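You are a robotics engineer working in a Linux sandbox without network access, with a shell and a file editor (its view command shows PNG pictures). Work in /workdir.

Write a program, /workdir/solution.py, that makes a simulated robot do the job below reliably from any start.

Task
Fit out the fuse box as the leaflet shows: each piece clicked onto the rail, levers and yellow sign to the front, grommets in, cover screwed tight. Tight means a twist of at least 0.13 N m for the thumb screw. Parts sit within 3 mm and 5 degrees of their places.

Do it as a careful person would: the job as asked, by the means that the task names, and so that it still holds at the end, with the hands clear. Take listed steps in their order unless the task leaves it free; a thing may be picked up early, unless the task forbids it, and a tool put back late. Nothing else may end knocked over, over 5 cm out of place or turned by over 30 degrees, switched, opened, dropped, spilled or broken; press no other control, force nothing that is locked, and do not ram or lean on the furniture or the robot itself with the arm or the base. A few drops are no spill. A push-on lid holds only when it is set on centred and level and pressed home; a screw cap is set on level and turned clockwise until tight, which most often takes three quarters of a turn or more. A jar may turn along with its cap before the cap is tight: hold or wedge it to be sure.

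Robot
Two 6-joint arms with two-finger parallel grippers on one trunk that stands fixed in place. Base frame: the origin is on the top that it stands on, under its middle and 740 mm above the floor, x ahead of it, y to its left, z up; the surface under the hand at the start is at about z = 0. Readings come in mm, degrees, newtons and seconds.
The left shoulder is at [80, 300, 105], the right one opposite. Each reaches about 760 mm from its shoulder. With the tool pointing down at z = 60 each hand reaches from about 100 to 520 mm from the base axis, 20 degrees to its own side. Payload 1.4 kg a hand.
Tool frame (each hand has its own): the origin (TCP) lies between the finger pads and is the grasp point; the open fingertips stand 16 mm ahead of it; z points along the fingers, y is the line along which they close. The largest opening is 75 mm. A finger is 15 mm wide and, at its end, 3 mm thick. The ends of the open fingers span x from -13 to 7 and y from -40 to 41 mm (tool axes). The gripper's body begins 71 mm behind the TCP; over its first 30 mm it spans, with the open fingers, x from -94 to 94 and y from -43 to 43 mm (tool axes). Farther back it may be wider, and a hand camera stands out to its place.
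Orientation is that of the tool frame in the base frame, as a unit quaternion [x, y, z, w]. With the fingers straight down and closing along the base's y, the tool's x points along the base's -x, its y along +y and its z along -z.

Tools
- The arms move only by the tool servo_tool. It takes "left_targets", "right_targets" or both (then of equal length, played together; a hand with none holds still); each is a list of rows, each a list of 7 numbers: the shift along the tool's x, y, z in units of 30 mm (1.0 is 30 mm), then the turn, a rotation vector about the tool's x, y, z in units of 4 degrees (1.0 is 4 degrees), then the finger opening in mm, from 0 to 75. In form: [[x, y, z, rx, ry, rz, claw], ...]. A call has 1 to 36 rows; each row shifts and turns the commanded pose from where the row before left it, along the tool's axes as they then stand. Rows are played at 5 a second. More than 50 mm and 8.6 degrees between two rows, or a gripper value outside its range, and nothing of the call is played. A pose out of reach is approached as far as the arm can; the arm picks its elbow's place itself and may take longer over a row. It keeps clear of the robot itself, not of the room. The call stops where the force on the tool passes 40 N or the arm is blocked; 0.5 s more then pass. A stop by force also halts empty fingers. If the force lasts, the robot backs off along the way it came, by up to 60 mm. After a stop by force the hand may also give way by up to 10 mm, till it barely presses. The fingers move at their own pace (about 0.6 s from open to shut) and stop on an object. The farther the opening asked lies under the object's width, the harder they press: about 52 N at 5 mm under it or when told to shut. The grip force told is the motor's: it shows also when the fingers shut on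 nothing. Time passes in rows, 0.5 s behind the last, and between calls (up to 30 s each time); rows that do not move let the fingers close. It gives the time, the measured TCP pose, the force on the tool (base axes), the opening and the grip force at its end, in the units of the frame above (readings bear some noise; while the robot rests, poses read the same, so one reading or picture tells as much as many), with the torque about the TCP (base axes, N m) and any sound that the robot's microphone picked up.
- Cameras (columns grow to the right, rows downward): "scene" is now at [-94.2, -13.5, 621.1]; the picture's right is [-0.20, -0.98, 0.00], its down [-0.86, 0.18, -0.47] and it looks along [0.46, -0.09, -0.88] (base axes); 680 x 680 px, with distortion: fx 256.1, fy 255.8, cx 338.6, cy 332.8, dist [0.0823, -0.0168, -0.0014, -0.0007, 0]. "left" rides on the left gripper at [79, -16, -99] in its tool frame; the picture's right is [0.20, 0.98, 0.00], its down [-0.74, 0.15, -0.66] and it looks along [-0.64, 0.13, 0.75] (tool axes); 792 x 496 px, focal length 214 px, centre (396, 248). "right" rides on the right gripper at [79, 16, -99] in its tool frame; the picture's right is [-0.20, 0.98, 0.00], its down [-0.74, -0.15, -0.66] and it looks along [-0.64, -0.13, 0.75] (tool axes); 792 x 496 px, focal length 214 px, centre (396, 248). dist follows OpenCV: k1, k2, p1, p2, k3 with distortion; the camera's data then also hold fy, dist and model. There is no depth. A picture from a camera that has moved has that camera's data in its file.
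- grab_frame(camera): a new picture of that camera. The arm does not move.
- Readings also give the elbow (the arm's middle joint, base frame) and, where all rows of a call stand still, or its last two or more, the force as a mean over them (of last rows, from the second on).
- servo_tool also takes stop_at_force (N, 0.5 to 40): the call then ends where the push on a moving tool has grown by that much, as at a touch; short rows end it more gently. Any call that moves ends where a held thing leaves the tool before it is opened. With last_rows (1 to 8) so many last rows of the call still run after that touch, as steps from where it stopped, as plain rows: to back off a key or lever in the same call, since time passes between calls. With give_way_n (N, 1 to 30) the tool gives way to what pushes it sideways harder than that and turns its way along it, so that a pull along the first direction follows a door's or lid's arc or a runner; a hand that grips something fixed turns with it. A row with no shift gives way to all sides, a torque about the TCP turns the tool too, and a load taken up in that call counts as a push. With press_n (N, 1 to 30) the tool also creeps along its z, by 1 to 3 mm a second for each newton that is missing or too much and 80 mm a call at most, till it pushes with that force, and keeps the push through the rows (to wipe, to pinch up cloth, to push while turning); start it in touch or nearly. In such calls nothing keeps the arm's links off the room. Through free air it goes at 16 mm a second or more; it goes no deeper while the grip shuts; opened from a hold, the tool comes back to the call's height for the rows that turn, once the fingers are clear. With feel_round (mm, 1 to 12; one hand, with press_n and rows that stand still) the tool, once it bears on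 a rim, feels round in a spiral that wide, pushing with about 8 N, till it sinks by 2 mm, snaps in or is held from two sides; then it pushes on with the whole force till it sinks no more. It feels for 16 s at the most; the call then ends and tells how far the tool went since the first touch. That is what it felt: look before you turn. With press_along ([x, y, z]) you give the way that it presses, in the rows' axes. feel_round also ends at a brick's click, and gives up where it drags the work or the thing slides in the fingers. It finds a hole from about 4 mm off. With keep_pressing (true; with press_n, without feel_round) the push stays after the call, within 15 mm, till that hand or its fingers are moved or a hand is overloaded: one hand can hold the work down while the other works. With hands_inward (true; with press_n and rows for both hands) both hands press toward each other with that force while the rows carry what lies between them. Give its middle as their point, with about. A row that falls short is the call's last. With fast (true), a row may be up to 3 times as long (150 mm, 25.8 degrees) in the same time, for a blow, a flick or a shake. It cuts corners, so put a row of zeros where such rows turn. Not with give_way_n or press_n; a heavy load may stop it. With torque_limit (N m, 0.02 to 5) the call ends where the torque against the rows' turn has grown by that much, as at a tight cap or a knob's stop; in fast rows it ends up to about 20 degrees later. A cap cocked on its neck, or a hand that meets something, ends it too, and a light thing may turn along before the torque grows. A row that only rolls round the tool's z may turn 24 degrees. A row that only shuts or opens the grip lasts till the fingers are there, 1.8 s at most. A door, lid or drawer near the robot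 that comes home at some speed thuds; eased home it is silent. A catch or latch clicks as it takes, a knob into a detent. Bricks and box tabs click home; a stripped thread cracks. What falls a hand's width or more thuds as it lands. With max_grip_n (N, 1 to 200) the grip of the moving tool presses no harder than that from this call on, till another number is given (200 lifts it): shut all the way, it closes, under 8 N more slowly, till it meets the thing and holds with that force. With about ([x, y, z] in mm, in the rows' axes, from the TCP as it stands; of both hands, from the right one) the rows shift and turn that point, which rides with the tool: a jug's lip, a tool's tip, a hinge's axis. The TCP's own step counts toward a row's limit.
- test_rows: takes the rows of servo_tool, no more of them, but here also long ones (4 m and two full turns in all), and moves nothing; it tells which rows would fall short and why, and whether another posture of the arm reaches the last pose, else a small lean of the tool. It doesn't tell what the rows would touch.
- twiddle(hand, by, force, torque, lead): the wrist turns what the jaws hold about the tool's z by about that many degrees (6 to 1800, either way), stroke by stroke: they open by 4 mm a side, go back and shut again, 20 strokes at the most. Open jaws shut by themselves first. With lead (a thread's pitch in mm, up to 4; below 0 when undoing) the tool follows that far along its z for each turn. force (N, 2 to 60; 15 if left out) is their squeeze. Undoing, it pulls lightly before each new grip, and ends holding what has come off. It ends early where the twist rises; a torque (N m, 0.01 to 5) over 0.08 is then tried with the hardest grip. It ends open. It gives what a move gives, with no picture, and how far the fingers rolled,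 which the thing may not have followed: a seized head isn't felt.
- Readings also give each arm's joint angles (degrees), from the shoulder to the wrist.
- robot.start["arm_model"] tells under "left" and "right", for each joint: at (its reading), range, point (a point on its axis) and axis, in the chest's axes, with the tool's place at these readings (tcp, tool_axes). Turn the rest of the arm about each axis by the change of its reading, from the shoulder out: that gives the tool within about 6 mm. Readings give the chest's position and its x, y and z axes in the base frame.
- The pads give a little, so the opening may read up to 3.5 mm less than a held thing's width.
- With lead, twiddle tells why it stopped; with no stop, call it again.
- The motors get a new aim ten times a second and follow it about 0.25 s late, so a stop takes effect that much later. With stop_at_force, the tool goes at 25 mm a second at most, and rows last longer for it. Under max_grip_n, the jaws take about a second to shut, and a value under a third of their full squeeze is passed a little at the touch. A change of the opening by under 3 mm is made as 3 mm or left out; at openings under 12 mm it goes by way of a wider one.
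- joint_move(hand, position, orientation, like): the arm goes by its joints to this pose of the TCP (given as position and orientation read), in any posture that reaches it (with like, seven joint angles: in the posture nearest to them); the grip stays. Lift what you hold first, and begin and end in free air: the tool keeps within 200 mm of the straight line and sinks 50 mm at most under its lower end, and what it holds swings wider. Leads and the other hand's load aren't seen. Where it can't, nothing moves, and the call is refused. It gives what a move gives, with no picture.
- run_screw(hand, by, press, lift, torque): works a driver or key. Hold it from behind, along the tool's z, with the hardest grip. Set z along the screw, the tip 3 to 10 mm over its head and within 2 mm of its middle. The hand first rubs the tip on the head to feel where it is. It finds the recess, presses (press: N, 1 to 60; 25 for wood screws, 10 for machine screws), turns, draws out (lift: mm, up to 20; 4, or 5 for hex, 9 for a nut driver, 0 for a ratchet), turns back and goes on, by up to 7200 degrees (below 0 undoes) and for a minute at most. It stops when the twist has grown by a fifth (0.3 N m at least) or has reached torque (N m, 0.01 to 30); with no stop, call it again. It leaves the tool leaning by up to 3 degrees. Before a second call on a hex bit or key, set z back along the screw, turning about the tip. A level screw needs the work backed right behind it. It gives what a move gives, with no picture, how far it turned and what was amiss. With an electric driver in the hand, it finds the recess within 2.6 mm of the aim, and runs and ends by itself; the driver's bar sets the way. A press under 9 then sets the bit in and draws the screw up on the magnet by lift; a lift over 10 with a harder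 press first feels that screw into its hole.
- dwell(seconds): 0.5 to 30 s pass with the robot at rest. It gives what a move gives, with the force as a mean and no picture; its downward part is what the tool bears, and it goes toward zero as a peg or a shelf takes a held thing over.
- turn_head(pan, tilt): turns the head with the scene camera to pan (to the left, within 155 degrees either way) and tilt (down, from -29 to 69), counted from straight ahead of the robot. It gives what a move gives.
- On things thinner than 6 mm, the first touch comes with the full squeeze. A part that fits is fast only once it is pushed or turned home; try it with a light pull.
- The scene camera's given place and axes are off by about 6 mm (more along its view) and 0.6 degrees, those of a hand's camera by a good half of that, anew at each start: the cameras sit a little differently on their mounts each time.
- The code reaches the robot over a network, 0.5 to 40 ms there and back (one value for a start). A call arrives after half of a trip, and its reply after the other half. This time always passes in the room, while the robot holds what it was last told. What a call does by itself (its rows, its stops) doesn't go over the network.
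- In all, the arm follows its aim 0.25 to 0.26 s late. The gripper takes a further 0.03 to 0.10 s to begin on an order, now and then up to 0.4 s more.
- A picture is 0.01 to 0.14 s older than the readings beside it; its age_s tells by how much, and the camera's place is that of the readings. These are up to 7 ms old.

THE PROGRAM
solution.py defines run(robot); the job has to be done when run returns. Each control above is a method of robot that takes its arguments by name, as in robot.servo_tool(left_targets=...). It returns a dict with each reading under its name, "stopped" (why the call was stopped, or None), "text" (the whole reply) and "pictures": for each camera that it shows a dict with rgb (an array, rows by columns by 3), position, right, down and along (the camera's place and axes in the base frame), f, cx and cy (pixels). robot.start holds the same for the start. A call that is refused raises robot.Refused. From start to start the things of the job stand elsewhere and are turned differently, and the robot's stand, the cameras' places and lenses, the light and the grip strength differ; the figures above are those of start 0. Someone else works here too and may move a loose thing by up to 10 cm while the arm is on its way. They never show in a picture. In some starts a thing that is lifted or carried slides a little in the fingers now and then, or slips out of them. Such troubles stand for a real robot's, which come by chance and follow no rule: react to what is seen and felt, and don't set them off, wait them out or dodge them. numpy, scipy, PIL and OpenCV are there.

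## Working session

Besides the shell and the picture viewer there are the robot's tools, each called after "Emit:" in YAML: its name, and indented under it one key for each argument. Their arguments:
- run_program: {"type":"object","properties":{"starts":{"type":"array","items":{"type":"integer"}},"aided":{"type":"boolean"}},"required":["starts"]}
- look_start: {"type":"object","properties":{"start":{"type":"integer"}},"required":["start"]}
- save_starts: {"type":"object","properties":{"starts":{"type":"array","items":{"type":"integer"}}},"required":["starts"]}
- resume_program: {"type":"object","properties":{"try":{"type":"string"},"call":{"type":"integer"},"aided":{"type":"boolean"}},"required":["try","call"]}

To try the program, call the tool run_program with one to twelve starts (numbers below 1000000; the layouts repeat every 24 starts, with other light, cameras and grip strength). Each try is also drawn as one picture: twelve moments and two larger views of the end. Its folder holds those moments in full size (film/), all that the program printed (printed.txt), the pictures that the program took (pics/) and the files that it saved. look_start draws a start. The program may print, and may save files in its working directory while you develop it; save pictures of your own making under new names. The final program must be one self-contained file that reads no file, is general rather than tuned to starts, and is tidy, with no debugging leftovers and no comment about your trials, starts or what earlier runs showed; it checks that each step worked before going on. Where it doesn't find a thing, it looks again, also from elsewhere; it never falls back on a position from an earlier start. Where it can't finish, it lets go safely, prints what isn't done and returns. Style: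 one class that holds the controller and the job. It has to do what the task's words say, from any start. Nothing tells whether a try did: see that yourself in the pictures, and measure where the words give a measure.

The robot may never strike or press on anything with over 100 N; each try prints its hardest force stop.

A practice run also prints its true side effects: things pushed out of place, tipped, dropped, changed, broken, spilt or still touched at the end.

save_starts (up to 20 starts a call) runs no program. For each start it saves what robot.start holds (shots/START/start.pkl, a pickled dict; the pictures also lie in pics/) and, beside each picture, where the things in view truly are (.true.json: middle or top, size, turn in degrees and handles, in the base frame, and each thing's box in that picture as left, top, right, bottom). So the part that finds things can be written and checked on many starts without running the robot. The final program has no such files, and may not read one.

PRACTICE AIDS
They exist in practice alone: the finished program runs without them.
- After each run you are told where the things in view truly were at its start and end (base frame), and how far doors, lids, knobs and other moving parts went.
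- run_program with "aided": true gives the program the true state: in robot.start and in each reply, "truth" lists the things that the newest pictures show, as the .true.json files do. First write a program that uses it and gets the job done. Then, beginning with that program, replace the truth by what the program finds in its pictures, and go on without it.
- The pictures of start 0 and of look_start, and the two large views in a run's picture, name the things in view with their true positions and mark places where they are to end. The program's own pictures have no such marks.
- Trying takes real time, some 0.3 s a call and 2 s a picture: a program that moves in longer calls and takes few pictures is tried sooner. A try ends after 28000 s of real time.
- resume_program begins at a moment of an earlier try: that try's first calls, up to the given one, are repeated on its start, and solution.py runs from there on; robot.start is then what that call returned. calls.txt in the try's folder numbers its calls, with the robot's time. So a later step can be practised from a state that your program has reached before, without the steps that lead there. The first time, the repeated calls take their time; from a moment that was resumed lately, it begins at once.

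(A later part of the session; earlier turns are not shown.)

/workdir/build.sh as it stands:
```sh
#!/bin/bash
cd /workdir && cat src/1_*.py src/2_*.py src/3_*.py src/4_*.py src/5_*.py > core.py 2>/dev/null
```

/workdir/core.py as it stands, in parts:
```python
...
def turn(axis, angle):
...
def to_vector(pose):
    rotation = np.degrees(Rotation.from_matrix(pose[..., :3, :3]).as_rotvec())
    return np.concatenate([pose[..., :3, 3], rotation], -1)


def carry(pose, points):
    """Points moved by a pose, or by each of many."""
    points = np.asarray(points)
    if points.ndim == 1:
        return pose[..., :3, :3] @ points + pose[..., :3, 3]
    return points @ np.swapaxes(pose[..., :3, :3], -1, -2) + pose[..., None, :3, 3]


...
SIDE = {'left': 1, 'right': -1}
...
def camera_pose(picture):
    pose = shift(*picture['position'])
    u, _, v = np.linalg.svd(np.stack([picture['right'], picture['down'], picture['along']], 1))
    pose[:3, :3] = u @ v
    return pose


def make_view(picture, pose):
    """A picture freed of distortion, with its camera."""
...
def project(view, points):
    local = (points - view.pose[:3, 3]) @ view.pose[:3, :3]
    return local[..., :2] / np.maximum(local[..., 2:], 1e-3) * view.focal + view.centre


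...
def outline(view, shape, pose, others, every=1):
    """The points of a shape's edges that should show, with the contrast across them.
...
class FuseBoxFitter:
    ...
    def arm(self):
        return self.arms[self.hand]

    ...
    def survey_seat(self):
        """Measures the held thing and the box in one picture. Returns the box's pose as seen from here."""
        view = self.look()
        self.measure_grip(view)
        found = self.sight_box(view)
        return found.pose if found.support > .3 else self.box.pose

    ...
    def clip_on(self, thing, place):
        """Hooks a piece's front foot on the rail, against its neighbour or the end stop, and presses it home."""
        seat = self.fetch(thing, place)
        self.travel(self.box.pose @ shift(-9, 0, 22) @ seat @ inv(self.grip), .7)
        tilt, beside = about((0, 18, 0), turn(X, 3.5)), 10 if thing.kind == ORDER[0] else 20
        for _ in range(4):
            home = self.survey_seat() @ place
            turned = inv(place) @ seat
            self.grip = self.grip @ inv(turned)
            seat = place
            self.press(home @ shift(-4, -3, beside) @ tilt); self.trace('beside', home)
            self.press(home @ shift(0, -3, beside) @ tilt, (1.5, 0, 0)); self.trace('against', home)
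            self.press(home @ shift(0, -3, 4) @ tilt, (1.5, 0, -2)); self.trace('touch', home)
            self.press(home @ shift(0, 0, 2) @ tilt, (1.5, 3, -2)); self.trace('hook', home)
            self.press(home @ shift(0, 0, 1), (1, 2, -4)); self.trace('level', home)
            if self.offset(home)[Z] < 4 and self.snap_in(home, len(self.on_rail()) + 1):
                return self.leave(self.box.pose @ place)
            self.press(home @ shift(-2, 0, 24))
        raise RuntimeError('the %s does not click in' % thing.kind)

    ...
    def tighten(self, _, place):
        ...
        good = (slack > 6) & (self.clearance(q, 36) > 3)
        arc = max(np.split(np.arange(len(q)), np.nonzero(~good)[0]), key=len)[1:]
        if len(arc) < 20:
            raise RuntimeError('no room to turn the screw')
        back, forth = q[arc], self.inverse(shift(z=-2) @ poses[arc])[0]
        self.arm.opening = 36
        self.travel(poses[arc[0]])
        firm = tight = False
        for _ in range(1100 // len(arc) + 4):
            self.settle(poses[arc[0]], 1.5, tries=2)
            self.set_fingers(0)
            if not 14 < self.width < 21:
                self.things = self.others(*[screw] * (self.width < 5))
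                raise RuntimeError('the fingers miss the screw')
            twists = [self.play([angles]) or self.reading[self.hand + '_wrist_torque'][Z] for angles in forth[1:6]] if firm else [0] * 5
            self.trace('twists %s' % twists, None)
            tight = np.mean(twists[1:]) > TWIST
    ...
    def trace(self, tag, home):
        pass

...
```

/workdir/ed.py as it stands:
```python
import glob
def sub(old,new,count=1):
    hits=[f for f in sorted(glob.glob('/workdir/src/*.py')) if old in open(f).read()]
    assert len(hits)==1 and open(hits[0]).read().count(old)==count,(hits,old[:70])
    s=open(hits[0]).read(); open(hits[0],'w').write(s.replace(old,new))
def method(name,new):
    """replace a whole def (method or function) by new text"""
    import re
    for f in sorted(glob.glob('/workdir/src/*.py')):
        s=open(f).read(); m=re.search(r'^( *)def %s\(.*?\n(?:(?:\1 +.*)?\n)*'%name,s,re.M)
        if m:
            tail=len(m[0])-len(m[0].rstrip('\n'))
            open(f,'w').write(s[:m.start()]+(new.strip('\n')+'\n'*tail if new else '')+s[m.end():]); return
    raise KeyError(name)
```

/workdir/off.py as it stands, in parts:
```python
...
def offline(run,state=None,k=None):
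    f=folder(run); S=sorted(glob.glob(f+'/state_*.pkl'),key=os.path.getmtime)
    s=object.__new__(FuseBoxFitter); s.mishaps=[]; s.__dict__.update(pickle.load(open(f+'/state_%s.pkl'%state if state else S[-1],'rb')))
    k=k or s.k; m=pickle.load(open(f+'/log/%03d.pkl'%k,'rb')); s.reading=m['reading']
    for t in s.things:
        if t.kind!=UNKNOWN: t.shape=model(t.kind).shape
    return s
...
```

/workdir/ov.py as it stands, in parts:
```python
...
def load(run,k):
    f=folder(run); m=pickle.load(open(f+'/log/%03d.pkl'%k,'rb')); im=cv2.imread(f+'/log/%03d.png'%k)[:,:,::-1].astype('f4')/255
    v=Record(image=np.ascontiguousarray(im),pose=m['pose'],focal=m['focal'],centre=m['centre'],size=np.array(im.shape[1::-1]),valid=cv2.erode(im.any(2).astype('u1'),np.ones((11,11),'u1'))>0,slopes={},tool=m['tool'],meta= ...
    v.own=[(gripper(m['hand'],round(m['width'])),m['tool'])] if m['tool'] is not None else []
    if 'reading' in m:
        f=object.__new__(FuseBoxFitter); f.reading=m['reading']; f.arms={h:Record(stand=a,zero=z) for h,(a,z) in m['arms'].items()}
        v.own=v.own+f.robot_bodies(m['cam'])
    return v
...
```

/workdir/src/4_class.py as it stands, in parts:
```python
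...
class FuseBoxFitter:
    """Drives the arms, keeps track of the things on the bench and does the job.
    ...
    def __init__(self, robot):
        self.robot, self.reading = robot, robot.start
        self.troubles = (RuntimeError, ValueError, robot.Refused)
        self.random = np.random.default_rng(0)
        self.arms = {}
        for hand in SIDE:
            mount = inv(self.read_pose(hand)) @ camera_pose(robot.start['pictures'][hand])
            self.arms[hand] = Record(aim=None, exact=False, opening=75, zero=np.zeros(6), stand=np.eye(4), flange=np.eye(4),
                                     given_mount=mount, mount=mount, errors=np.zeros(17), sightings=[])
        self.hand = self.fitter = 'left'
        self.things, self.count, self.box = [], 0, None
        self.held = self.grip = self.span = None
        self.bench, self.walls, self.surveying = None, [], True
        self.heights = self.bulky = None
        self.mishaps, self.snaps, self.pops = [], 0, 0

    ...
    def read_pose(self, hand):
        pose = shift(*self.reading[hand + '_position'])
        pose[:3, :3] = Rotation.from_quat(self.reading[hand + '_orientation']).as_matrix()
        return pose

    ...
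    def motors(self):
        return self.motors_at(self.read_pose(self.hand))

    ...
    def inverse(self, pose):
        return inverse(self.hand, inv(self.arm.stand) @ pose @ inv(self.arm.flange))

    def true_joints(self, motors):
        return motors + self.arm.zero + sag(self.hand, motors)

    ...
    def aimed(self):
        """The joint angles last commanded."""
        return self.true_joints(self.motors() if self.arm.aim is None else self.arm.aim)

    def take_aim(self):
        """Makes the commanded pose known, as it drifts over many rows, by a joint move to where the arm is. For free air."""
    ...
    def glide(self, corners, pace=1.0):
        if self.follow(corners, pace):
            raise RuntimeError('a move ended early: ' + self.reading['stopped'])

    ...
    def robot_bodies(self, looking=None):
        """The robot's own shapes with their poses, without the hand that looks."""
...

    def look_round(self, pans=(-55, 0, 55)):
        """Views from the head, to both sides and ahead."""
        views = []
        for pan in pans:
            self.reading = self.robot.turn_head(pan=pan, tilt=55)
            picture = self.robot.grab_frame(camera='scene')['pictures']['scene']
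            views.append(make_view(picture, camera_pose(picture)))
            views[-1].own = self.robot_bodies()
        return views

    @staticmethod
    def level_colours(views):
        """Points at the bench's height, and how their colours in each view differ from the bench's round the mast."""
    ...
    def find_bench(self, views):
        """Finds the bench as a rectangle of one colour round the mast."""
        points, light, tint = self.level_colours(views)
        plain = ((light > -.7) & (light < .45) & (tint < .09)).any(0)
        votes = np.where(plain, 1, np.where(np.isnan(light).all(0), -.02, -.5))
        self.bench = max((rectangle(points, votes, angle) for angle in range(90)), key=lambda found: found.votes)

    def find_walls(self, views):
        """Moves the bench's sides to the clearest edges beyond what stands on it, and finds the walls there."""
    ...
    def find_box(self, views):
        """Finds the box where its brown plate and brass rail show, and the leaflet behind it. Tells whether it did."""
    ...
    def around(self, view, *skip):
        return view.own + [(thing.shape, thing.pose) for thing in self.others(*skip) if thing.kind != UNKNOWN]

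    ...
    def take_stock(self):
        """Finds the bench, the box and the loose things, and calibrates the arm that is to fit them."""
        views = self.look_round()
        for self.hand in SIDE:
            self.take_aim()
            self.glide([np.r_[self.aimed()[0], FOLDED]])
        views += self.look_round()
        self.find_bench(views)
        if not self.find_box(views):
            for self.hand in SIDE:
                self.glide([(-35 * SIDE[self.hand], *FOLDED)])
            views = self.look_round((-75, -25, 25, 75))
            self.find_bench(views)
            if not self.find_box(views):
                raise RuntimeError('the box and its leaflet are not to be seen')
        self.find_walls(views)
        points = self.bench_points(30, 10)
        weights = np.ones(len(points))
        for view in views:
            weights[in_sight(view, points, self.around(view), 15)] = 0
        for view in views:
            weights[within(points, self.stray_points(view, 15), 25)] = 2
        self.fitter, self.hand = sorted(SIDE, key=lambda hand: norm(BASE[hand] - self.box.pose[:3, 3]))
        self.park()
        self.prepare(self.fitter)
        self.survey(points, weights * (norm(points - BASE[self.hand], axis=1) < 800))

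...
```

```bash
cd /workdir && cat harness.py off.py t_ask2.py mkfinal.py; sed -n 1,14p t_vox.py; cat t_sg2.py
```

```text
import os
os.environ['OPENBLAS_NUM_THREADS']='1'
import sys,time,pickle,re,json,glob,traceback
import core
from core import *
cv2.setNumThreads(1)
np.set_printoptions(precision=1,suppress=True,linewidth=220)
KIND={'isolator':ORDER[0],'trip switch':ORDER[1],'cooker trip':ORDER[2],'ring trip':ORDER[3],'heater trip':ORDER[4],'shed trip':ORDER[5],'lighting trip':ORDER[6],'blanking piece':ORDER[8],'cable grommet':GROMMET,'fuse box cover':COVER,'thumb screw':SCREW,'leaflet':LEAFLET}
def true_pose(t):
    k=KIND[t['name']]; m=model(k); mid=m.shape.middle
    if k==LEAFLET: return shift(*t['centre'][:2])@turn(Z,t['yaw'])
    R=turn(Z,t['yaw'])
    if t['tilt']>45: R=R@turn(Y,90)@turn(Z,180) if k in CAPS else R@turn(Y,90)
    return shift(*t['centre'])@R@shift(*-mid)
def fmt(M):
    return '%s ypr%s'%(M[:3,3],Rotation.from_matrix(M[:3,:3]).as_euler('ZYX',degrees=True) if abs(M[2,0])<.8 else np.array([np.degrees(np.arctan2(M[1,2],M[0,2])),M[2,0]*90]))
class Spy:
    """counts calls, prints sounds and stops"""
    def __init__(s,robot): s.r=robot; s.start=robot.start; s.Refused=robot.Refused; s.n=0; s.pics=0; s.truth=None; s.clock=robot.start['clock']
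    def __getattr__(s,name):
        f=getattr(s.r,name)
        def g(**kw):
            r=f(**kw); s.n+=1; s.clock=r.get('clock',s.clock)
            if name=='grab_frame': s.truth=r.get('truth'); s.pics+=1
            for l in r['text'].split('\n'):
                if name in('servo_tool','joint_move') and l and not re.match('clock|left|right|chest|head |stopped',l): print('   [%d] %s'%(s.n,l[:300]))
            if r.get('stopped'): print('   [%d] STOP %s'%(s.n,r['stopped'][:300]))
            return r
        return g
class Dev(FuseBoxFitter):
    def __init__(s,robot):
        spy=Spy(robot)
        if 'left' not in spy.start.get('pictures',{}) or 'right' not in spy.start.get('pictures',{}):
            spy.start=dict(spy.start,pictures=pickle.load(open('/workdir/shots/0/start.pkl','rb'))['pictures'])
        super().__init__(spy); s.t0=time.time(); s.k=0; os.makedirs('log',exist_ok=True)
    def play(s,path,**o):
        a0=s.arm.aim.copy(); q0=s.motors()
        try: return super().play(path,**o)
        finally:
            P=np.vstack([s.true_joints(a0),path]); open('plays.txt','a').write(' '.join('%.3f'%x for x in np.r_[s.robot.n,s.hand=='left',bool(s.held),bool(s.reading['stopped']),s.arm.exact,s.arm.aim,s.motors(),a0,q0,P[-1]-P[max(len(P)-4,0)],s.reading[s.hand+'_ft_force']])+'\n')
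    def say(s,*a): print('%d t%.0f'%(s.robot.n,s.robot.clock),*a,flush=True)
    def record(s,view,cam):
        view.k=s.k=s.k+1
        cv2.imwrite('log/%03d.png'%view.k,(view.image[:,:,::-1]*255).round().astype('u1'))
        view.meta=dict(motors=getattr(view,'motors',None),mount=s.arm.mount,zero=s.arm.zero,cam=cam,pose=view.pose,focal=view.focal,centre=view.centre,tool=getattr(view,'tool',None),width=s.width,hand=s.hand,truth=s.robot.truth,call=s.robot.n,reading={k:v for k,v in s.reading.items() if k not in('pictures','text','truth')},arms={h:(a.stand,a.zero) for h,a in s.arms.items()},
            things=[(t.kind,t.pose,t.seated) for t in s.things if t.kind!=UNKNOWN],held=s.held and s.held.kind,fits=[])
        s.dump(view)
    def dump(s,view): pickle.dump(view.meta,open('log/%03d.pkl'%view.k,'wb'))
    def note(s,view,kind,pose): view.meta['fits'].append((kind,pose)); s.dump(view)
    def look(s):
        v=super().look(); s.record(v,s.hand); return v
    def look_round(s,*a):
        V=super().look_round(*a)
        for v in V: s.record(v,'scene')
        return V
    def identify(s,view,place):
        f=super().identify(view,place)
        s.say('#%d id'%view.k,place.mean(0)[:2],len(place),'->',f and f.kind,'|',' '.join('%s %.2f/%d/%.2f/%.1f'%(t.kind[:4],t.support,t.count,t.alike,t.share) for t in s.trials if t.support>.35))
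        if f: s.note(view,f.kind,f.pose)
        return f
    def audit(s,n):
        seen={}
        for c in ('scene','left','right'):
            for t in json.load(open('/workdir/shots/%d/pics/000_%s.true.json'%(n%24,c)))['things']: seen[tuple(t['centre'])]=t
        for t in s.things:
            T=[x for x in seen.values() if KIND[x['name']]==t.kind]
            if T:
                c=carry(t.pose,t.shape.middle); x=min(T,key=lambda x:norm(x['centre']-c)); print('  map %-8s err %s %s | y%d t%d f%.1f'%(t.kind[:8],c-x['centre'],fmt(t.pose).split('ypr')[1],x['yaw'],x['tilt'],t.facing))
            else: print('  map',t.kind,carry(t.pose,t.shape.middle))
        print('  missing',s.missing(),'bench',to_vector(s.bench.pose)[5],s.bench.reach,len(s.walls))
    def truly(s,thing):
        c=carry(thing.pose,thing.shape.middle); T=[t for t in s.robot.truth or [] if KIND[t['name']]==thing.kind]
        if not T: return ''
        t=min(T,key=lambda t:norm(t['centre']-c)); return 'TRUE %s y%d t%d err %s'%(t['centre'],t['yaw'],t['tilt'],c-t['centre'])
    def sight_box(s,view,*a):
        f=super().sight_box(view,*a); s.note(view,BOX,f.pose); s.say('#%d box %.2f n%d'%(view.k,f.support,f.count),to_vector(inv(s.box.pose)@f.pose)); return f
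    def refresh(s,view,thing,*a):
        p=thing.pose; ok=super().refresh(view,thing,*a); s.note(view,thing.kind,thing.pose)
        s.say('#%d see'%view.k,thing.kind,ok,'%.2f'%core.LAST.support,'moved',to_vector(inv(p)@thing.pose),'facing %.1f'%thing.facing,s.truly(thing)); return ok
    def measure_grip(s,view):
        g=s.grip; f=super().measure_grip(view); s.note(view,s.held.kind,f.pose); s.say('#%d grip %.2f n%d'%(view.k,f.support,f.count),to_vector(s.grip@inv(g)),'w',s.width); return f
    def plan(s,thing,*a):
        t=time.time(); p=super().plan(thing,*a); s.say('plan',thing.kind,s.hand,'cost %.1f'%p.cost,'lean',p.grasp.lean,'w',p.grasp.width,'final' if p.final else fmt(p.target),'%.1fs'%(time.time()-t)); return p
    def state(s,tag,box=None,seat=None):
        r=s.reading; h=s.hand; e=''
        if s.held: e=s.offset((s.box.pose if box is None else box)@(np.eye(4) if seat is None else seat))
        s.say(tag,e,'lag',(s.forward(s.aimed())-s.tool())[:3,3],'F',r[h+'_ft_force'],'w',s.width)
    def settle(s,goal,tolerance=1.,point=(0,0,0),tries=5):
        n=s.robot.n; e0=norm(carry(goal,point)-carry(s.tool(),point)); super().settle(goal,tolerance,point,tries)
        if s.verbose: s.say('  settle %.1f -> %.1f (%.1f deg) in %d'%(e0,norm(carry(goal,point)-carry(s.tool(),point)),apart(goal,s.tool())[1],s.robot.n-n))
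    verbose=False
    def trace(s,tag,home):
        if tag=='stand': t=s.trials[0]; s.say('  stand %.2f/%d/%.2f'%(t.support,t.count,t.alike))
        elif home is None: s.state(tag) if tag in('on top','dragged') else s.say(tag)
        else: s.state(tag,home)
    def mark(s,name):
        if name=='stock': s.audit(s.number)
        s.checkpoint(name)
    number=int(os.getcwd().split('start')[-1]) if 'start' in os.getcwd() else 0
    def plan_drag(s,thing):
        w,t=super().plan_drag(thing)
        if w is not None: s.say('DRAG',thing.kind,thing.pose[:2,3],w[:2],'lean %.0f'%np.degrees(np.arccos(-t[2,2])),'ytilt %.2f'%t[2,1])
        return w,t
    def plan_snatch(s,thing):
        p=super().plan_snatch(thing)
        if np.isfinite(p.cost): s.say('SNATCH cost %.1f slant %.0f w %.0f'%(p.cost,2*p.grasp.cost,p.grasp.width),s.inverse(p.start@p.grasp.pose)[0])
        return p
    def lookout(s,thing,tool):
        q=super().lookout(thing,tool)
        if q is not None: s.say('LOOKOUT',thing.kind)
        return q
    def pass_on(s,thing):
        s.say('PASS',thing.kind,thing.pose[:2,3]); super().pass_on(thing)
    def sight_leaflet(s,view):
        L=s.loose(LEAFLET)[0]; e=L.edges; super().sight_leaflet(view)
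        if L.edges>e: s.say('#%d leaflet'%view.k,int(L.edges),s.truly(L))
    def recover(s,thing):
        s.say('RECOVER',thing and thing.kind,'held',bool(s.held),'w',s.width,'tool',s.tool()[:3,3])
        if thing and not s.held:
            s.look(); s.say('  truth',[(t['centre'],t['yaw'],t['tilt']) for t in s.robot.truth or [] if KIND[t['name']]==thing.kind])
        super().recover(thing)
    def first(s,kind): return [t for t in s.things if t.kind==kind and not t.seated][0]
    def checkpoint(s,name):
        d={k:v for k,v in s.__dict__.items() if k not in('robot','reading','heights','bulky','t0','troubles')}
        d['_n']=s.robot.n; pickle.dump(d,open('state_%s.pkl'%name,'wb')); s.say('CHECKPOINT',name,'call',s.robot.n)
    def restore(s,path):
        s.__dict__.update(pickle.load(open(path,'rb'))); s.robot.n=s.__dict__.pop('_n',0)
        s.fitter=s.__dict__.get('_fitter',min(SIDE,key=lambda h:norm(BASE[h]-s.box.pose[:3,3])))
        for t in s.things:
            t.askew=getattr(t,'askew',False)
            if t.kind!=UNKNOWN: t.shape=model(t.kind).shape
    def cheat(s,start,box):
        """coarse map from the saved truth"""
        seen={}
        for c in ('scene','left','right'):
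            for t in json.load(open('/workdir/shots/%d/pics/000_%s.true.json'%(start%24,c)))['things']: seen[tuple(t['centre'])]=t
        s.box=s.add(BOX,box)
        for t in seen.values(): s.add(KIND[t['name']],true_pose(t))
        s.add(HOLDER,box@shift(440,-60))
        s.bench=Record(pose=np.eye(4),reach=np.array([700,1100,100,400])); s.surveying=False
_track=core.track
def track(*a,**k):
    core.LAST=_track(*a,**k); return core.LAST
core.track=track

def full(robot,state=None,first=0,cls=None):
    out=sys.stdout; sys.stdout=open('log.txt','w',buffering=1)
    s=(cls or Dev)(robot)
    try:
        if state:
            s.restore(state); steps=s.steps()[first:]; s.steps=lambda: steps; s.take_stock=lambda: None; s.audit=lambda n: None
            s.checkpoint=lambda name: Dev.checkpoint(Bare(s),name)
        s.work()
    except Exception: traceback.print_exc(file=sys.stdout); print('Stopped: CRASH')
    s.say('END cpu %.0f'%time.process_time()); sys.stdout.close(); sys.stdout=out
    L=[l.strip()[:48] for l in open('log.txt') if re.match('Trying|Stopped|The fuse|While|.*END cpu|.*DRAG|.*PASS|.*SNATCH|.*LOOKOUT|.*heard: (pop|thud|crack)',l)]
    print(' | '.join('%s%s'%(l.replace('Trying again: ',''),' x%d'%len(g) if len(g)>1 else '') for l,g in ((l,list(g)) for l,g in itertools.groupby(L)))[-600:])
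def Bare(s):
    b=object.__new__(Dev); b.__dict__.update({k:v for k,v in s.__dict__.items() if not callable(v) or k=='robot'}); return b
from harness import *
from ov import folder,load,draw,bodies
from mont import mont
def offline(run,state=None,k=None):
    f=folder(run); S=sorted(glob.glob(f+'/state_*.pkl'),key=os.path.getmtime)
    s=object.__new__(FuseBoxFitter); s.mishaps=[]; s.__dict__.update(pickle.load(open(f+'/state_%s.pkl'%state if state else S[-1],'rb')))
    k=k or s.k; m=pickle.load(open(f+'/log/%03d.pkl'%k,'rb')); s.reading=m['reading']
    for t in s.things:
        if t.kind!=UNKNOWN: t.shape=model(t.kind).shape
    return s
def why(s,thing,pose=None):
    s.chart(thing); G=model(thing.kind).grasps
    for p in symmetries(thing.kind,levelled(thing.kind,thing.pose if pose is None else pose))[:2]:
      for g in G:
        t=p@g.pose
        if t[2,2]>-.3: continue
        q,sl=s.inverse(t); qb,sb=s.inverse(t@shift(z=-24))
        if sl>-3: print('  w%d lean %4d down %.2f slack %.1f back %.1f room %.1f %.1f'%(g.width,g.lean,t[2,2],sl,sb,*s.clearance(np.array([q,qb]),round(g.width)+9)),q.round())
def why2(s,thing,top=6):
    s.chart(thing); G=model(thing.kind).grasps; R=[]
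    for p in symmetries(thing.kind,levelled(thing.kind,thing.pose))[:2]:
      for g in G:
        t=p@g.pose; q,sl=s.inverse(t); sb=s.inverse(t@shift(z=-24))[1]
        if t[2,2]>-.3: continue
        skin=gripper(s.hand,round(g.width)+9).skin; P=carry(t,skin); give=np.where(skin[:,2]>-14,2.5,0); a=np.minimum(s.gaps(P)+give,P[:,2]+2*give); k=a.argmin()
        room=s.clearance(q[None],round(g.width)+9)[0] if sl>0 else a[k]
        R.append((min(room-4.5,min(sl,sb+1)-3.5),'  w%d/%d lean %4d slack %.1f %.1f room %.1f hand %.1f at tool %s world %s'%(g.width,round(g.width)+9,g.lean,sl,sb,room,a[k],skin[k].round(),P[k].round())))
    for _,l in sorted(R,reverse=True)[:top]: print(l)
from off import *
from t_vox import CASES
def lies_of(kind):
    ups = grid(*[np.arange(-2, 3)] * 3)
    ups = ups[(abs(ups).max(1) == 2) & (ups[:, X] * 5 + ups[:, Y] >= 0) & ((ups[:, Y] == 0) | (kind != SCREW))]
    return [from_vector([0,0,0,*Rotation.align_vectors((0, 0, 1), up * (-1, 1, 1))[0].as_rotvec(degrees=True)]) for up in ups], ups
def merit(view,shape,found,others): return found.count ** .5 * found.support * max(likeness(view, shape, found.pose, others, True), .1)
def agree(V,kind,pose):
    shape=model(kind).shape; M=[]
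    for v in V:
        O=bodies(v)
        if in_sight(v, carry(pose, shape.corners), O).mean() > .2:
            f=track(v, shape, pose, O, (3,3,2,2,2,2)); M.append('%.2f*%.2f'%(f.support,likeness(v,shape,f.pose,O,True)))
    return ' '.join(M)
if __name__=='__main__':
  for name in sys.argv[1:]:
    run,ks,true,kind=CASES[name]; V=[load(run,k) for k in ks]; shape=model(kind).shape; true=np.array(true,float)
    place=true+(-25,20,0); place[2]=FLOOR if name[:2]=='75' else RIM+4 if name=='51' else 0
    L,U=lies_of(kind)
    for v in V[:3]:
        t=time.time(); O=bodies(v); F=[]
        for rest in L:
            rest=shift(z=place[Z]-carry(rest,shape.corners)[:,Z].min())@rest
            F.append(search(v,shape,rest,[place[:2]],np.arange(0,360,18),45,O))
        t1=time.time()-t
        F=sorted(F,key=lambda f:-merit(v,shape,f,O))[:8]
        F=[fit(v,shape,f.pose@w,O,FREELY,reaches=(7,5,3,2,2)) for f in F for w in MIRROR[:1+(kind!=SCREW)]]
        F.sort(key=lambda f:-merit(v,shape,f,O)); f=F[0]
        print(name,v.k,len(L),'%.0fs %.0fs'%(t1,time.time()-t),' '.join('%.1f/d%.0f'%(merit(v,shape,f,O),norm(carry(f.pose,shape.middle)-true)) for f in F[:5]),'up',f.pose[2,:3],'|',agree(V,kind,f.pose),flush=True)
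"""core.py -> final.py without the debug hooks"""
import re
s=open('/workdir/core.py').read()
s=re.sub(r"\n    def trace\(self.*","",s,flags=re.S)
s=re.sub(r"^ *self\.trials = .*\n","",s,flags=re.M)
s=re.sub(r"; self\.trace\(.*\)$","",s,flags=re.M)
s=re.sub(r"^ *self\.(trace|mark)\(.*\n","",s,flags=re.M)
s=s.rstrip('\n')+"\n\n\ndef run(robot):\n    FuseBoxFitter(robot).work()\n"
assert 'trace' not in s and 'self.mark' not in s and 'self.trials' not in s
open('/workdir/final.py','w').write(s); compile(s,'final','exec'); print(s.count('\n'),'lines; longest',max(map(len,s.split('\n'))))
from off import *
def ridges(image):
    fine, coarse = (cv2.GaussianBlur(np.log(image + .06), (0, 0), blur) for blur in (.8, 1.8))
    return ((fine - coarse) ** 2).mean(2) ** .5
def odd_edges(view, bodies):
    height, width = view.valid.shape
    pixels = grid(np.arange(0, height, 2), np.arange(0, width, 2))[:, ::-1] + .5
    hit = cast(bodies, view.pose[:3, 3], rays(view, pixels))
    drawn, depth = (cv2.resize(a.reshape(height // 2, width // 2, -1).astype('f4'), (width, height), interpolation=cv2.INTER_NEAREST) for a in (hit.colour, hit.depth))
    known = cv2.dilate((cv2.Canny((np.log(drawn+.06)*60+190).astype('u1'), 12, 20) > 0).astype('u1'), np.ones((5, 5), 'u1'))
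    seen = cv2.Canny((np.log(cv2.GaussianBlur(view.image,(0,0),.8) + .06) * 60 + 190).astype('u1'), 10, 22, L2gradient=True) > 0
    odd = seen & (known == 0)
    return odd, known>0, cv2.erode(depth, np.ones((3,3),'u1'))
def lumps(views, bodies, points, show=None):
from off import *
cases=pickle.load(open('sg.pkl','rb')); shape=model(SCREW).shape; ims=[]
for run,k,prior,grip,sup,g in cases:
    if sup>.66 and run!='55:78': continue
    v=load(run,k); O=bodies(v,(SCREW,v.tool@grip)); ax=v.tool@turn(X,90); R=[]
    for dx,dz in grid((-6,-3,0,3,6),(-9,-6,-3,0,3,6)):
        f=fit(v,shape,v.tool@prior,O,IN_HAND,ax,v.tool@shift(dx,0,dz)@prior,(3,2,2))
        d=carry(inv(v.tool)@f.pose,(0,0,15))-carry(prior,(0,0,15))
        if all(norm(d-r[3])>1.5 for r in R): R.append((f.support,likeness(v,shape,f.pose,O),likeness(v,shape,f.pose,O,True),d,f.pose))
    R.sort(key=lambda r:-r[0]); print(run,k,' | '.join('%.2f %.2f %.2f %s'%(r[0],r[1],r[2],r[3][[0,2]]) for r in R[:4]))
    if k in(103,110): ims.append(draw(v,[(SCREW,min(R[:4],key=lambda r:norm(r[3]))[4])],'auto',(560,350)))
mont(ims,'v/a.png',2)
```

```bash
cd /workdir && cp -r src src_bak5 && python - <<'E'
import pickle
for n in (74,100):
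    s=pickle.load(open('shots/%d/start.pkl'%n,'rb')); print([k for k in s]); p=s['pictures']['scene']; print({k:(v if k!='rgb' else v.shape) for k,v in p.items()})
E
cat t_bench2.py | head -40; cat ov.py; grep -n "CASES" -A8 t_vox.py | head -14; cat src/1_geometry.py | sed -n 1,110p
```

```text
['stopped', 'text', 'clock', 'left_position', 'left_orientation', 'left_ft_force', 'left_wrist_torque', 'left_width', 'left_gripper_force', 'left_joint angles', 'left_elbow', 'right_position', 'right_orientation', 'right_ft_force', 'right_wrist_torque', 'right_width', 'right_gripper_force', 'right_joint angles', 'right_elbow', 'chest position', 'chest axes', 'pictures', 'arm_model']
{'position': array([-260.5, 1111.8, 1220.6]), 'right': array([-0.7915, -0.6112,  0.    ]), 'down': array([-0.4791,  0.6205, -0.6208]), 'along': array([ 0.3794, -0.4914, -0.784 ]), 'f': 822.0, 'cx': 338.6, 'cy': 332.8, 'fy': 821.1, 'dist': array([ 0.0823, -0.0168, -0.0014, -0.0007,  0.    ]), 'model': 'radial', 'age_s': 0.093, 'rgb': (680, 680, 3)}
['stopped', 'text', 'clock', 'left_position', 'left_orientation', 'left_ft_force', 'left_wrist_torque', 'left_width', 'left_gripper_force', 'left_joint angles', 'left_elbow', 'right_position', 'right_orientation', 'right_ft_force', 'right_wrist_torque', 'right_width', 'right_gripper_force', 'right_joint angles', 'right_elbow', 'chest position', 'chest axes', 'head pan, tilt', 'pictures', 'arm_model']
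{'position': array([-99.7,  42.5, 627.9]), 'right': array([ 0.5754, -0.8179,  0.    ]), 'down': array([-0.6817, -0.4795, -0.5526]), 'along': array([ 0.452 ,  0.318 , -0.8334]), 'f': 297.2, 'cx': 338.6, 'cy': 332.8, 'fy': 296.9, 'dist': array([ 0.0823, -0.0168, -0.0014, -0.0007,  0.    ]), 'model': 'radial', 'age_s': 0.103, 'rgb': (680, 680, 3)}
import sys,glob,os,re
from t_box import *
runs={}
for f in sorted(glob.glob('runs/0*_start*')):
    if os.path.exists(f+'/log/006.pkl') and int(f[5:8])>=int(sys.argv[1]):
        m=pickle.load(open(f+'/log/006.pkl','rb'))
        if m['cam']=='scene' and 'reading' in m: runs[int(f.split('start')[1])]='%d:%s'%(int(f[5:8]),f.split('start')[1])
for n,run in sorted(runs.items()):
    s,V=make(run); s.find_bench(V); F=[]; fl=s.find_large
    s.find_large=lambda *a:(F.append(fl(*a)),F[-1])[1]
    ok=s.find_box(V); s.find_walls(V)
    print(run,ok,' '.join('%.2f %s'%(f.support,to_vector(f.pose)[[0,1,5]].round()) for f in F),s.bench.reach,'walls',[w.mean(0)[:2].round(-1).tolist() for w in s.walls],flush=True)
"""overlay viewer: ov.py RUN[:start] k,k,k [crop|auto] """
import sys,pickle,glob
from core import *
from mont import mont
def folder(run):
    a=str(run).split(':'); return glob.glob('/workdir/runs/%03d_*%s'%(int(a[0]),'start'+a[1] if len(a)>1 else ''))[0]
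def load(run,k):
    f=folder(run); m=pickle.load(open(f+'/log/%03d.pkl'%k,'rb')); im=cv2.imread(f+'/log/%03d.png'%k)[:,:,::-1].astype('f4')/255
    v=Record(image=np.ascontiguousarray(im),pose=m['pose'],focal=m['focal'],centre=m['centre'],size=np.array(im.shape[1::-1]),valid=cv2.erode(im.any(2).astype('u1'),np.ones((11,11),'u1'))>0,slopes={},tool=m['tool'],meta=m,k=k)
    v.own=[(gripper(m['hand'],round(m['width'])),m['tool'])] if m['tool'] is not None else []
    if 'reading' in m:
        f=object.__new__(FuseBoxFitter); f.reading=m['reading']; f.arms={h:Record(stand=a,zero=z) for h,(a,z) in m['arms'].items()}
        v.own=v.own+f.robot_bodies(m['cam'])
    return v
def bodies(v,skip=None):
    T=list(v.meta['things'])
    if skip is not None:
        c=[i for i,t in enumerate(T) if t[0]==skip[0]]
        if c: T.pop(min(c,key=lambda i:norm(T[i][1][:3,3]-skip[1][:3,3])))
    return v.own+[(model(k).shape,p) for k,p,_ in T]
def draw(v,fits=None,crop=None,size=(860,540),gamma=.75,label=''):
    fits=v.meta['fits'] if fits is None else fits; P=[]
    for k,p in fits:
        e=outline(v,model(k).shape,p,bodies(v,(k,p)))
        if len(e.points):
            o,w=probe(v,e,2); P.append((e.pixels,(w>.3)&(abs(o)<.8),k))
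    if crop=='auto' and P:
        u=min(P,key=lambda p:model(p[2]).shape.radius)[0]; c=(u.min(0)+u.max(0))/2; h=np.maximum((u.max(0)-u.min(0))/2+25,(64,40)); crop=(*np.maximum(c-h,0).astype(int),*np.minimum(c+h,v.size).astype(int))
    elif crop in(None,'auto'): crop=(0,0,*v.size)
    x0,y0,x1,y1=crop; s=min(size[0]/(x1-x0),size[1]/(y1-y0))
    z=(np.clip(cv2.resize(v.image[y0:y1,x0:x1,::-1],None,fx=s,fy=s,interpolation=cv2.INTER_CUBIC),0,1)**gamma*255).astype('u1')
    for u,g,_ in P:
        for p,ok in zip(u,g): cv2.circle(z,tuple((((p-(x0,y0)+.5)*s-.5)*16).astype(int).tolist()),14,(0,255,0) if ok else (0,0,255),-1,cv2.LINE_AA,4)
    cv2.putText(z,'%d %s'%(v.k,label),(3,16),0,.6,(0,255,255),2); return z
if __name__=='__main__':
    ks=[int(k) for k in sys.argv[2].split(',')]; crop=sys.argv[3] if len(sys.argv)>3 else None
    if crop and ',' in crop: crop=tuple(map(int,crop.split(',')))
    cols=2 if len(ks)<5 else 3
    mont([draw(load(sys.argv[1],k),crop=crop,size=(800,500) if cols==2 else (560,350),fits=[] if len(sys.argv)>4 else None) for k in ks],'v/a.png',min(cols,len(ks)))
27:CASES={'75a':('55:75',(83,84,85),(232,332,51),ORDER[2]),'75b':('55:75',(113,114,115),(232,332,51),ORDER[2]),'75c':('55:75',(141,142,143),(232,332,51),ORDER[2]),
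28- '75d':('55:75',(83,84,85,113,141),(232,332,51),ORDER[2]),'76':('55:76',(34,35,36,37),(401,665,35),ORDER[0]),'52':('52:21',(45,46,47),(293,677,26),ORDER[0]),'51':('51:8',(23,24,25),(335,482,85),SCREW),'77':('55:77',(118,119,120,121),(407,-518,16),SCREW)}
29-if __name__=='__main__':
30-  for name in sys.argv[1:]:
31:    run,ks,true,kind=CASES[name]; V=[load(run,k) for k in ks]; B=[bodies(v) for v in V]; t=time.time(); show=[]
32-    c=np.array(true)+(40,-30,0); P=grid(np.arange(-160,160,2.)+c[0],np.arange(-160,160,2.)+c[1],np.arange(6,112,2.))
33-    votes,looks=lumps(V,B,P,show); good=(looks>=3); Q=P[good]; W=votes[good]; out=[]
34-    for i in range(4):
35-        if not len(Q): break
36-        n=densest(Q,45 if kind!=SCREW else 16,W); m=np.average(Q[n],0,W[n]); out.append('%s w%.0f d%.0f'%(m.round(),W[n].sum(),norm(m-true))); Q,W=Q[~n],W[~n]
37-    print(name,good.sum(),'%.1fs'%(time.time()-t),' | '.join(out))
38-    if name=='75a': mont(show,'v/a.png',3)
"""Fits out the fuse box: grommets, rail pieces, cover and thumb screws.

Things are known by their shapes and found by matching those shapes to the edges
in the cameras' pictures. The box serves as a target for calibrating the arms. A
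planner chooses grasps, and sets a thing down on the bench for a new grasp where
no single grasp takes it to its place.

Lengths are in mm and angles in degrees; poses are 4 x 4 matrices. The box's frame
has x to the right, y to the back and z up, with its origin on the bench.
"""
import contextlib
import functools
import itertools
from types import SimpleNamespace as Record

import cv2
import numpy as np
from numpy.linalg import inv, norm
from scipy.optimize import least_squares
from scipy.sparse.csgraph import dijkstra
from scipy.spatial import ConvexHull, cKDTree
from scipy.spatial.transform import Rotation

X, Y, Z = 0, 1, 2


# ---------------------------------------------------------------- rigid motions

def shift(x=0.0, y=0.0, z=0.0):
    offset = np.stack(np.broadcast_arrays(x, y, z), -1)
    pose = np.zeros(offset.shape[:-1] + (4, 4)) + np.eye(4)
    pose[..., :3, 3] = offset
    return pose


def turn(axis, angle):
    angle = np.radians(angle)
    i, j = (axis + 1) % 3, (axis + 2) % 3
    pose = np.zeros(np.shape(angle) + (4, 4)) + np.eye(4)
    pose[..., i, i] = pose[..., j, j] = np.cos(angle)
    pose[..., j, i], pose[..., i, j] = np.sin(angle), -np.sin(angle)
    return pose


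def from_vector(vector):
    """The pose with this shift and rotation vector."""
    vector = np.asarray(vector, float)
    pose = shift(*vector.T[:3])
    pose[..., :3, :3] = Rotation.from_rotvec(np.radians(vector[..., 3:])).as_matrix()
    return pose


def to_vector(pose):
    rotation = np.degrees(Rotation.from_matrix(pose[..., :3, :3]).as_rotvec())
    return np.concatenate([pose[..., :3, 3], rotation], -1)


def carry(pose, points):
    """Points moved by a pose, or by each of many."""
    points = np.asarray(points)
    if points.ndim == 1:
        return pose[..., :3, :3] @ points + pose[..., :3, 3]
    return points @ np.swapaxes(pose[..., :3, :3], -1, -2) + pose[..., None, :3, 3]


def apart(a, b):
    """Distance and angle between poses."""
    step = to_vector(inv(a) @ b)
    return norm(step[..., :3], axis=-1), norm(step[..., 3:], axis=-1)


def about(point, motion):
    return shift(*point) @ motion @ shift(*-np.asarray(point))


def grid(*ranges):
    return np.array(list(itertools.product(*ranges)), float)


def unit(vectors):
    return vectors / np.maximum(norm(vectors, axis=-1, keepdims=True), 1e-9)


def within(points, others, radius):
    """Which points lie near one of the others."""
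    return cKDTree(others).query(points)[0] < radius if len(others) else np.zeros(len(points), bool)


def densest(points, radius, weights=None):
    """Marks the points in the fullest ball of this radius."""
    if not len(points):
        return np.zeros(0, bool)
    near = norm(points[::len(points) // 200 + 1, None] - points, axis=2) < radius
    return near[np.argmax(near.sum(1) if weights is None else near @ weights)]


def rectangle(points, votes, angle):
    """The rectangle round the origin, turned by an angle, that holds most votes."""
    steps = np.arange(-1500, 1501, 10)
    total = np.histogram2d(*carry(turn(Z, -angle), points)[:, :2].T, [steps] * 2, weights=votes)[0]
    total, zero = np.pad(total.cumsum(0).cumsum(1), (1, 0)), len(steps) // 2
    ends = [[zero - 10, zero + 10], [zero - 10, zero + 10]]
    for axis in (X, Y) * 3:
        low, high = ends[1 - axis]
        strip = total.take(high, 1 - axis) - total.take(low, 1 - axis)
        ends[axis] = [zero - strip[zero::-1].argmin(), zero + strip[zero:].argmax()]
    (left, right), (front, back) = steps[ends]
    return Record(pose=turn(Z, angle), reach=np.array([right, back, -left, -front]), votes=np.ptp(strip[ends[Y]]))
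```

View /workdir/shots/74/pics/000_scene.png

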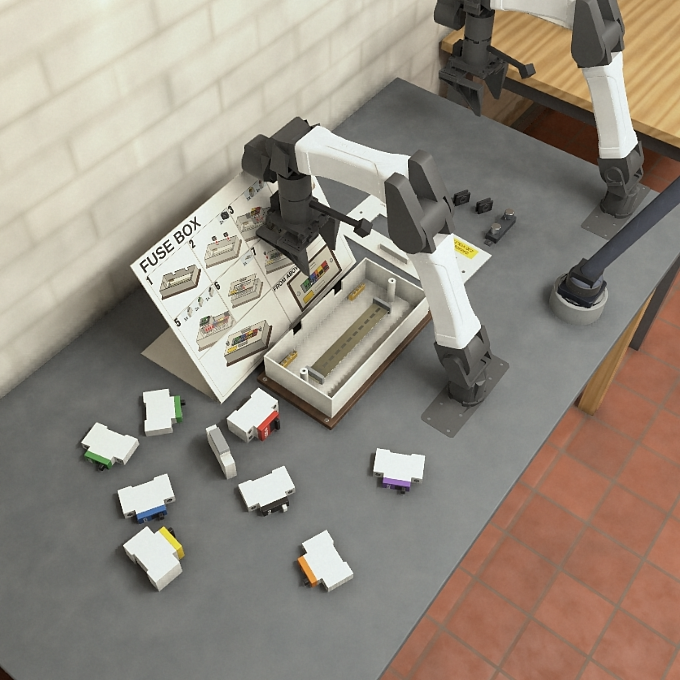

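```bash
cd /workdir && cat > e2.py <<'E'
from ed import *
# A
method('look_round','''
    def look_round(self, pans=(-55, 0, 55)):
        """Views from the head, to both sides and ahead; or the one view of a scene camera that does not turn."""
        views, turns = [], 'head pan, tilt' in self.robot.start
        for pan in pans if turns else pans[:1]:
            if turns:
                self.reading = self.robot.turn_head(pan=pan, tilt=55)
            picture = self.robot.grab_frame(camera='scene')['pictures']['scene']
            views.append(make_view(picture, camera_pose(picture)))
            views[-1].own = self.robot_bodies()
        return views
''')
sub('''        views = self.look_round()
        for self.hand in SIDE:
            self.take_aim()
            self.glide(''','''        views = self.look_round()
        for self.hand in SIDE:
            self.take_aim()
            self.glide(''')
sub('''            self.arms[hand] = Record(aim=None, exact=False, opening=75, zero=np.zeros(6), stand=np.eye(4), flange=np.eye(4),
                                     given_mount=mount, mount=mount, errors=np.zeros(17), sightings=[])''',
'''            self.arms[hand] = Record(aim=inverse(hand, self.read_pose(hand))[0], exact=False, opening=75,
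                                     zero=np.zeros(6), stand=np.eye(4), flange=np.eye(4), errors=np.zeros(17),
                                     given_mount=mount, mount=mount, sightings=[])''')
sub("self.true_joints(self.motors() if self.arm.aim is None else self.arm.aim)","self.true_joints(self.arm.aim)")
# F
sub("range(1100 // len(arc) + 4)","range(1600 // len(arc) + 4)")
sub('''        for _ in range(4):
            home = self.survey_seat() @ place
            turned''','''        for aside in (1.5, 2.5, 3.5, 4.5):
            home = self.survey_seat() @ place
            turned''')
sub("tilt, (1.5, 0, 0)); self.trace('against'","tilt, (aside, 0, 0)); self.trace('against'")
E
python e2.py && ./build.sh && cat > t_74.py <<'E'
from off import *
st=pickle.load(open('shots/74/start.pkl','rb'))
class R: start=st; Refused=KeyError
s=FuseBoxFitter(R()); p=st['pictures']['scene']; v=make_view(p,camera_pose(p)); v.own=s.robot_bodies(); V=[v]
s.find_bench(V); print(to_vector(s.bench.pose)[5],s.bench.reach); F=[]; fl=s.find_large
s.find_large=lambda *a:(F.append(fl(*a)),F[-1])[1]
ok=s.find_box(V); s.find_walls(V)
print(ok,' '.join('%.2f %s'%(f.support,to_vector(f.pose)[[0,1,5]].round()) for f in F),s.bench.reach,'walls',[w.mean(0)[:2].round(-1).tolist() for w in s.walls])
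o=offline('55:73','stock'); print('73',to_vector(o.bench.pose)[5],o.bench.reach,len(o.walls))
im=(v.image[:,:,::-1]*255).astype('u1').copy()
r=s.bench.reach; C=carry(s.bench.pose,np.array([(r[0],r[1],0),(-r[2],r[1],0),(-r[2],-r[3],0),(r[0],-r[3],0),(r[0],r[1],0)]))
for a,b in zip(C,C[1:]):
    for u in project(v,np.linspace(a,b,80)): cv2.circle(im,tuple(u.clip(-1e4,1e4).astype(int).tolist()),1,(0,0,255),-1)
for t in s.things:
    for u in outline(v,t.shape,t.pose,s.around(v,t)).pixels: cv2.circle(im,tuple(u.astype(int).tolist()),0,(0,255,0),-1)
cv2.imwrite('v/a.png',im)
E
python t_74.py; grep -h '"name": "leaflet"' -A12 shots/74/pics/000_scene.true.json | tr -d ' \n' | head -c 300; ls -d runs/*start2 runs/*start26 runs/*start50 2>/dev/null
```

```text
0.0 [ 710 1100  100  380]
True 0.82 [294. 361.  90.] 0.82 [499. 396. -88.] [ 726 1100   85  375] walls [[930.0, 360.0]]
73 0.0 [ 721 1110   95  400] 1
{"time_s":0.0,"things":[{"name":"cablegrommet","centre":[331.0,-112.0,13.0],"size":[34.0,14.0,27.0],"yaw":63.0,"tilt":0,"foot_top_z":[0.0,27.0],"box":[453,189,471,206]},{"name":"cablegrommet","centre":[280.0,-120.0,13.0],"size":[34.0,14.0,27.0],"yaw":-117.0,"tilt":0,"foot_top_z":[0.0,27.0],"box":[47runs/021_start2
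runs/034_start2
runs/035_start2
runs/038_start2
```

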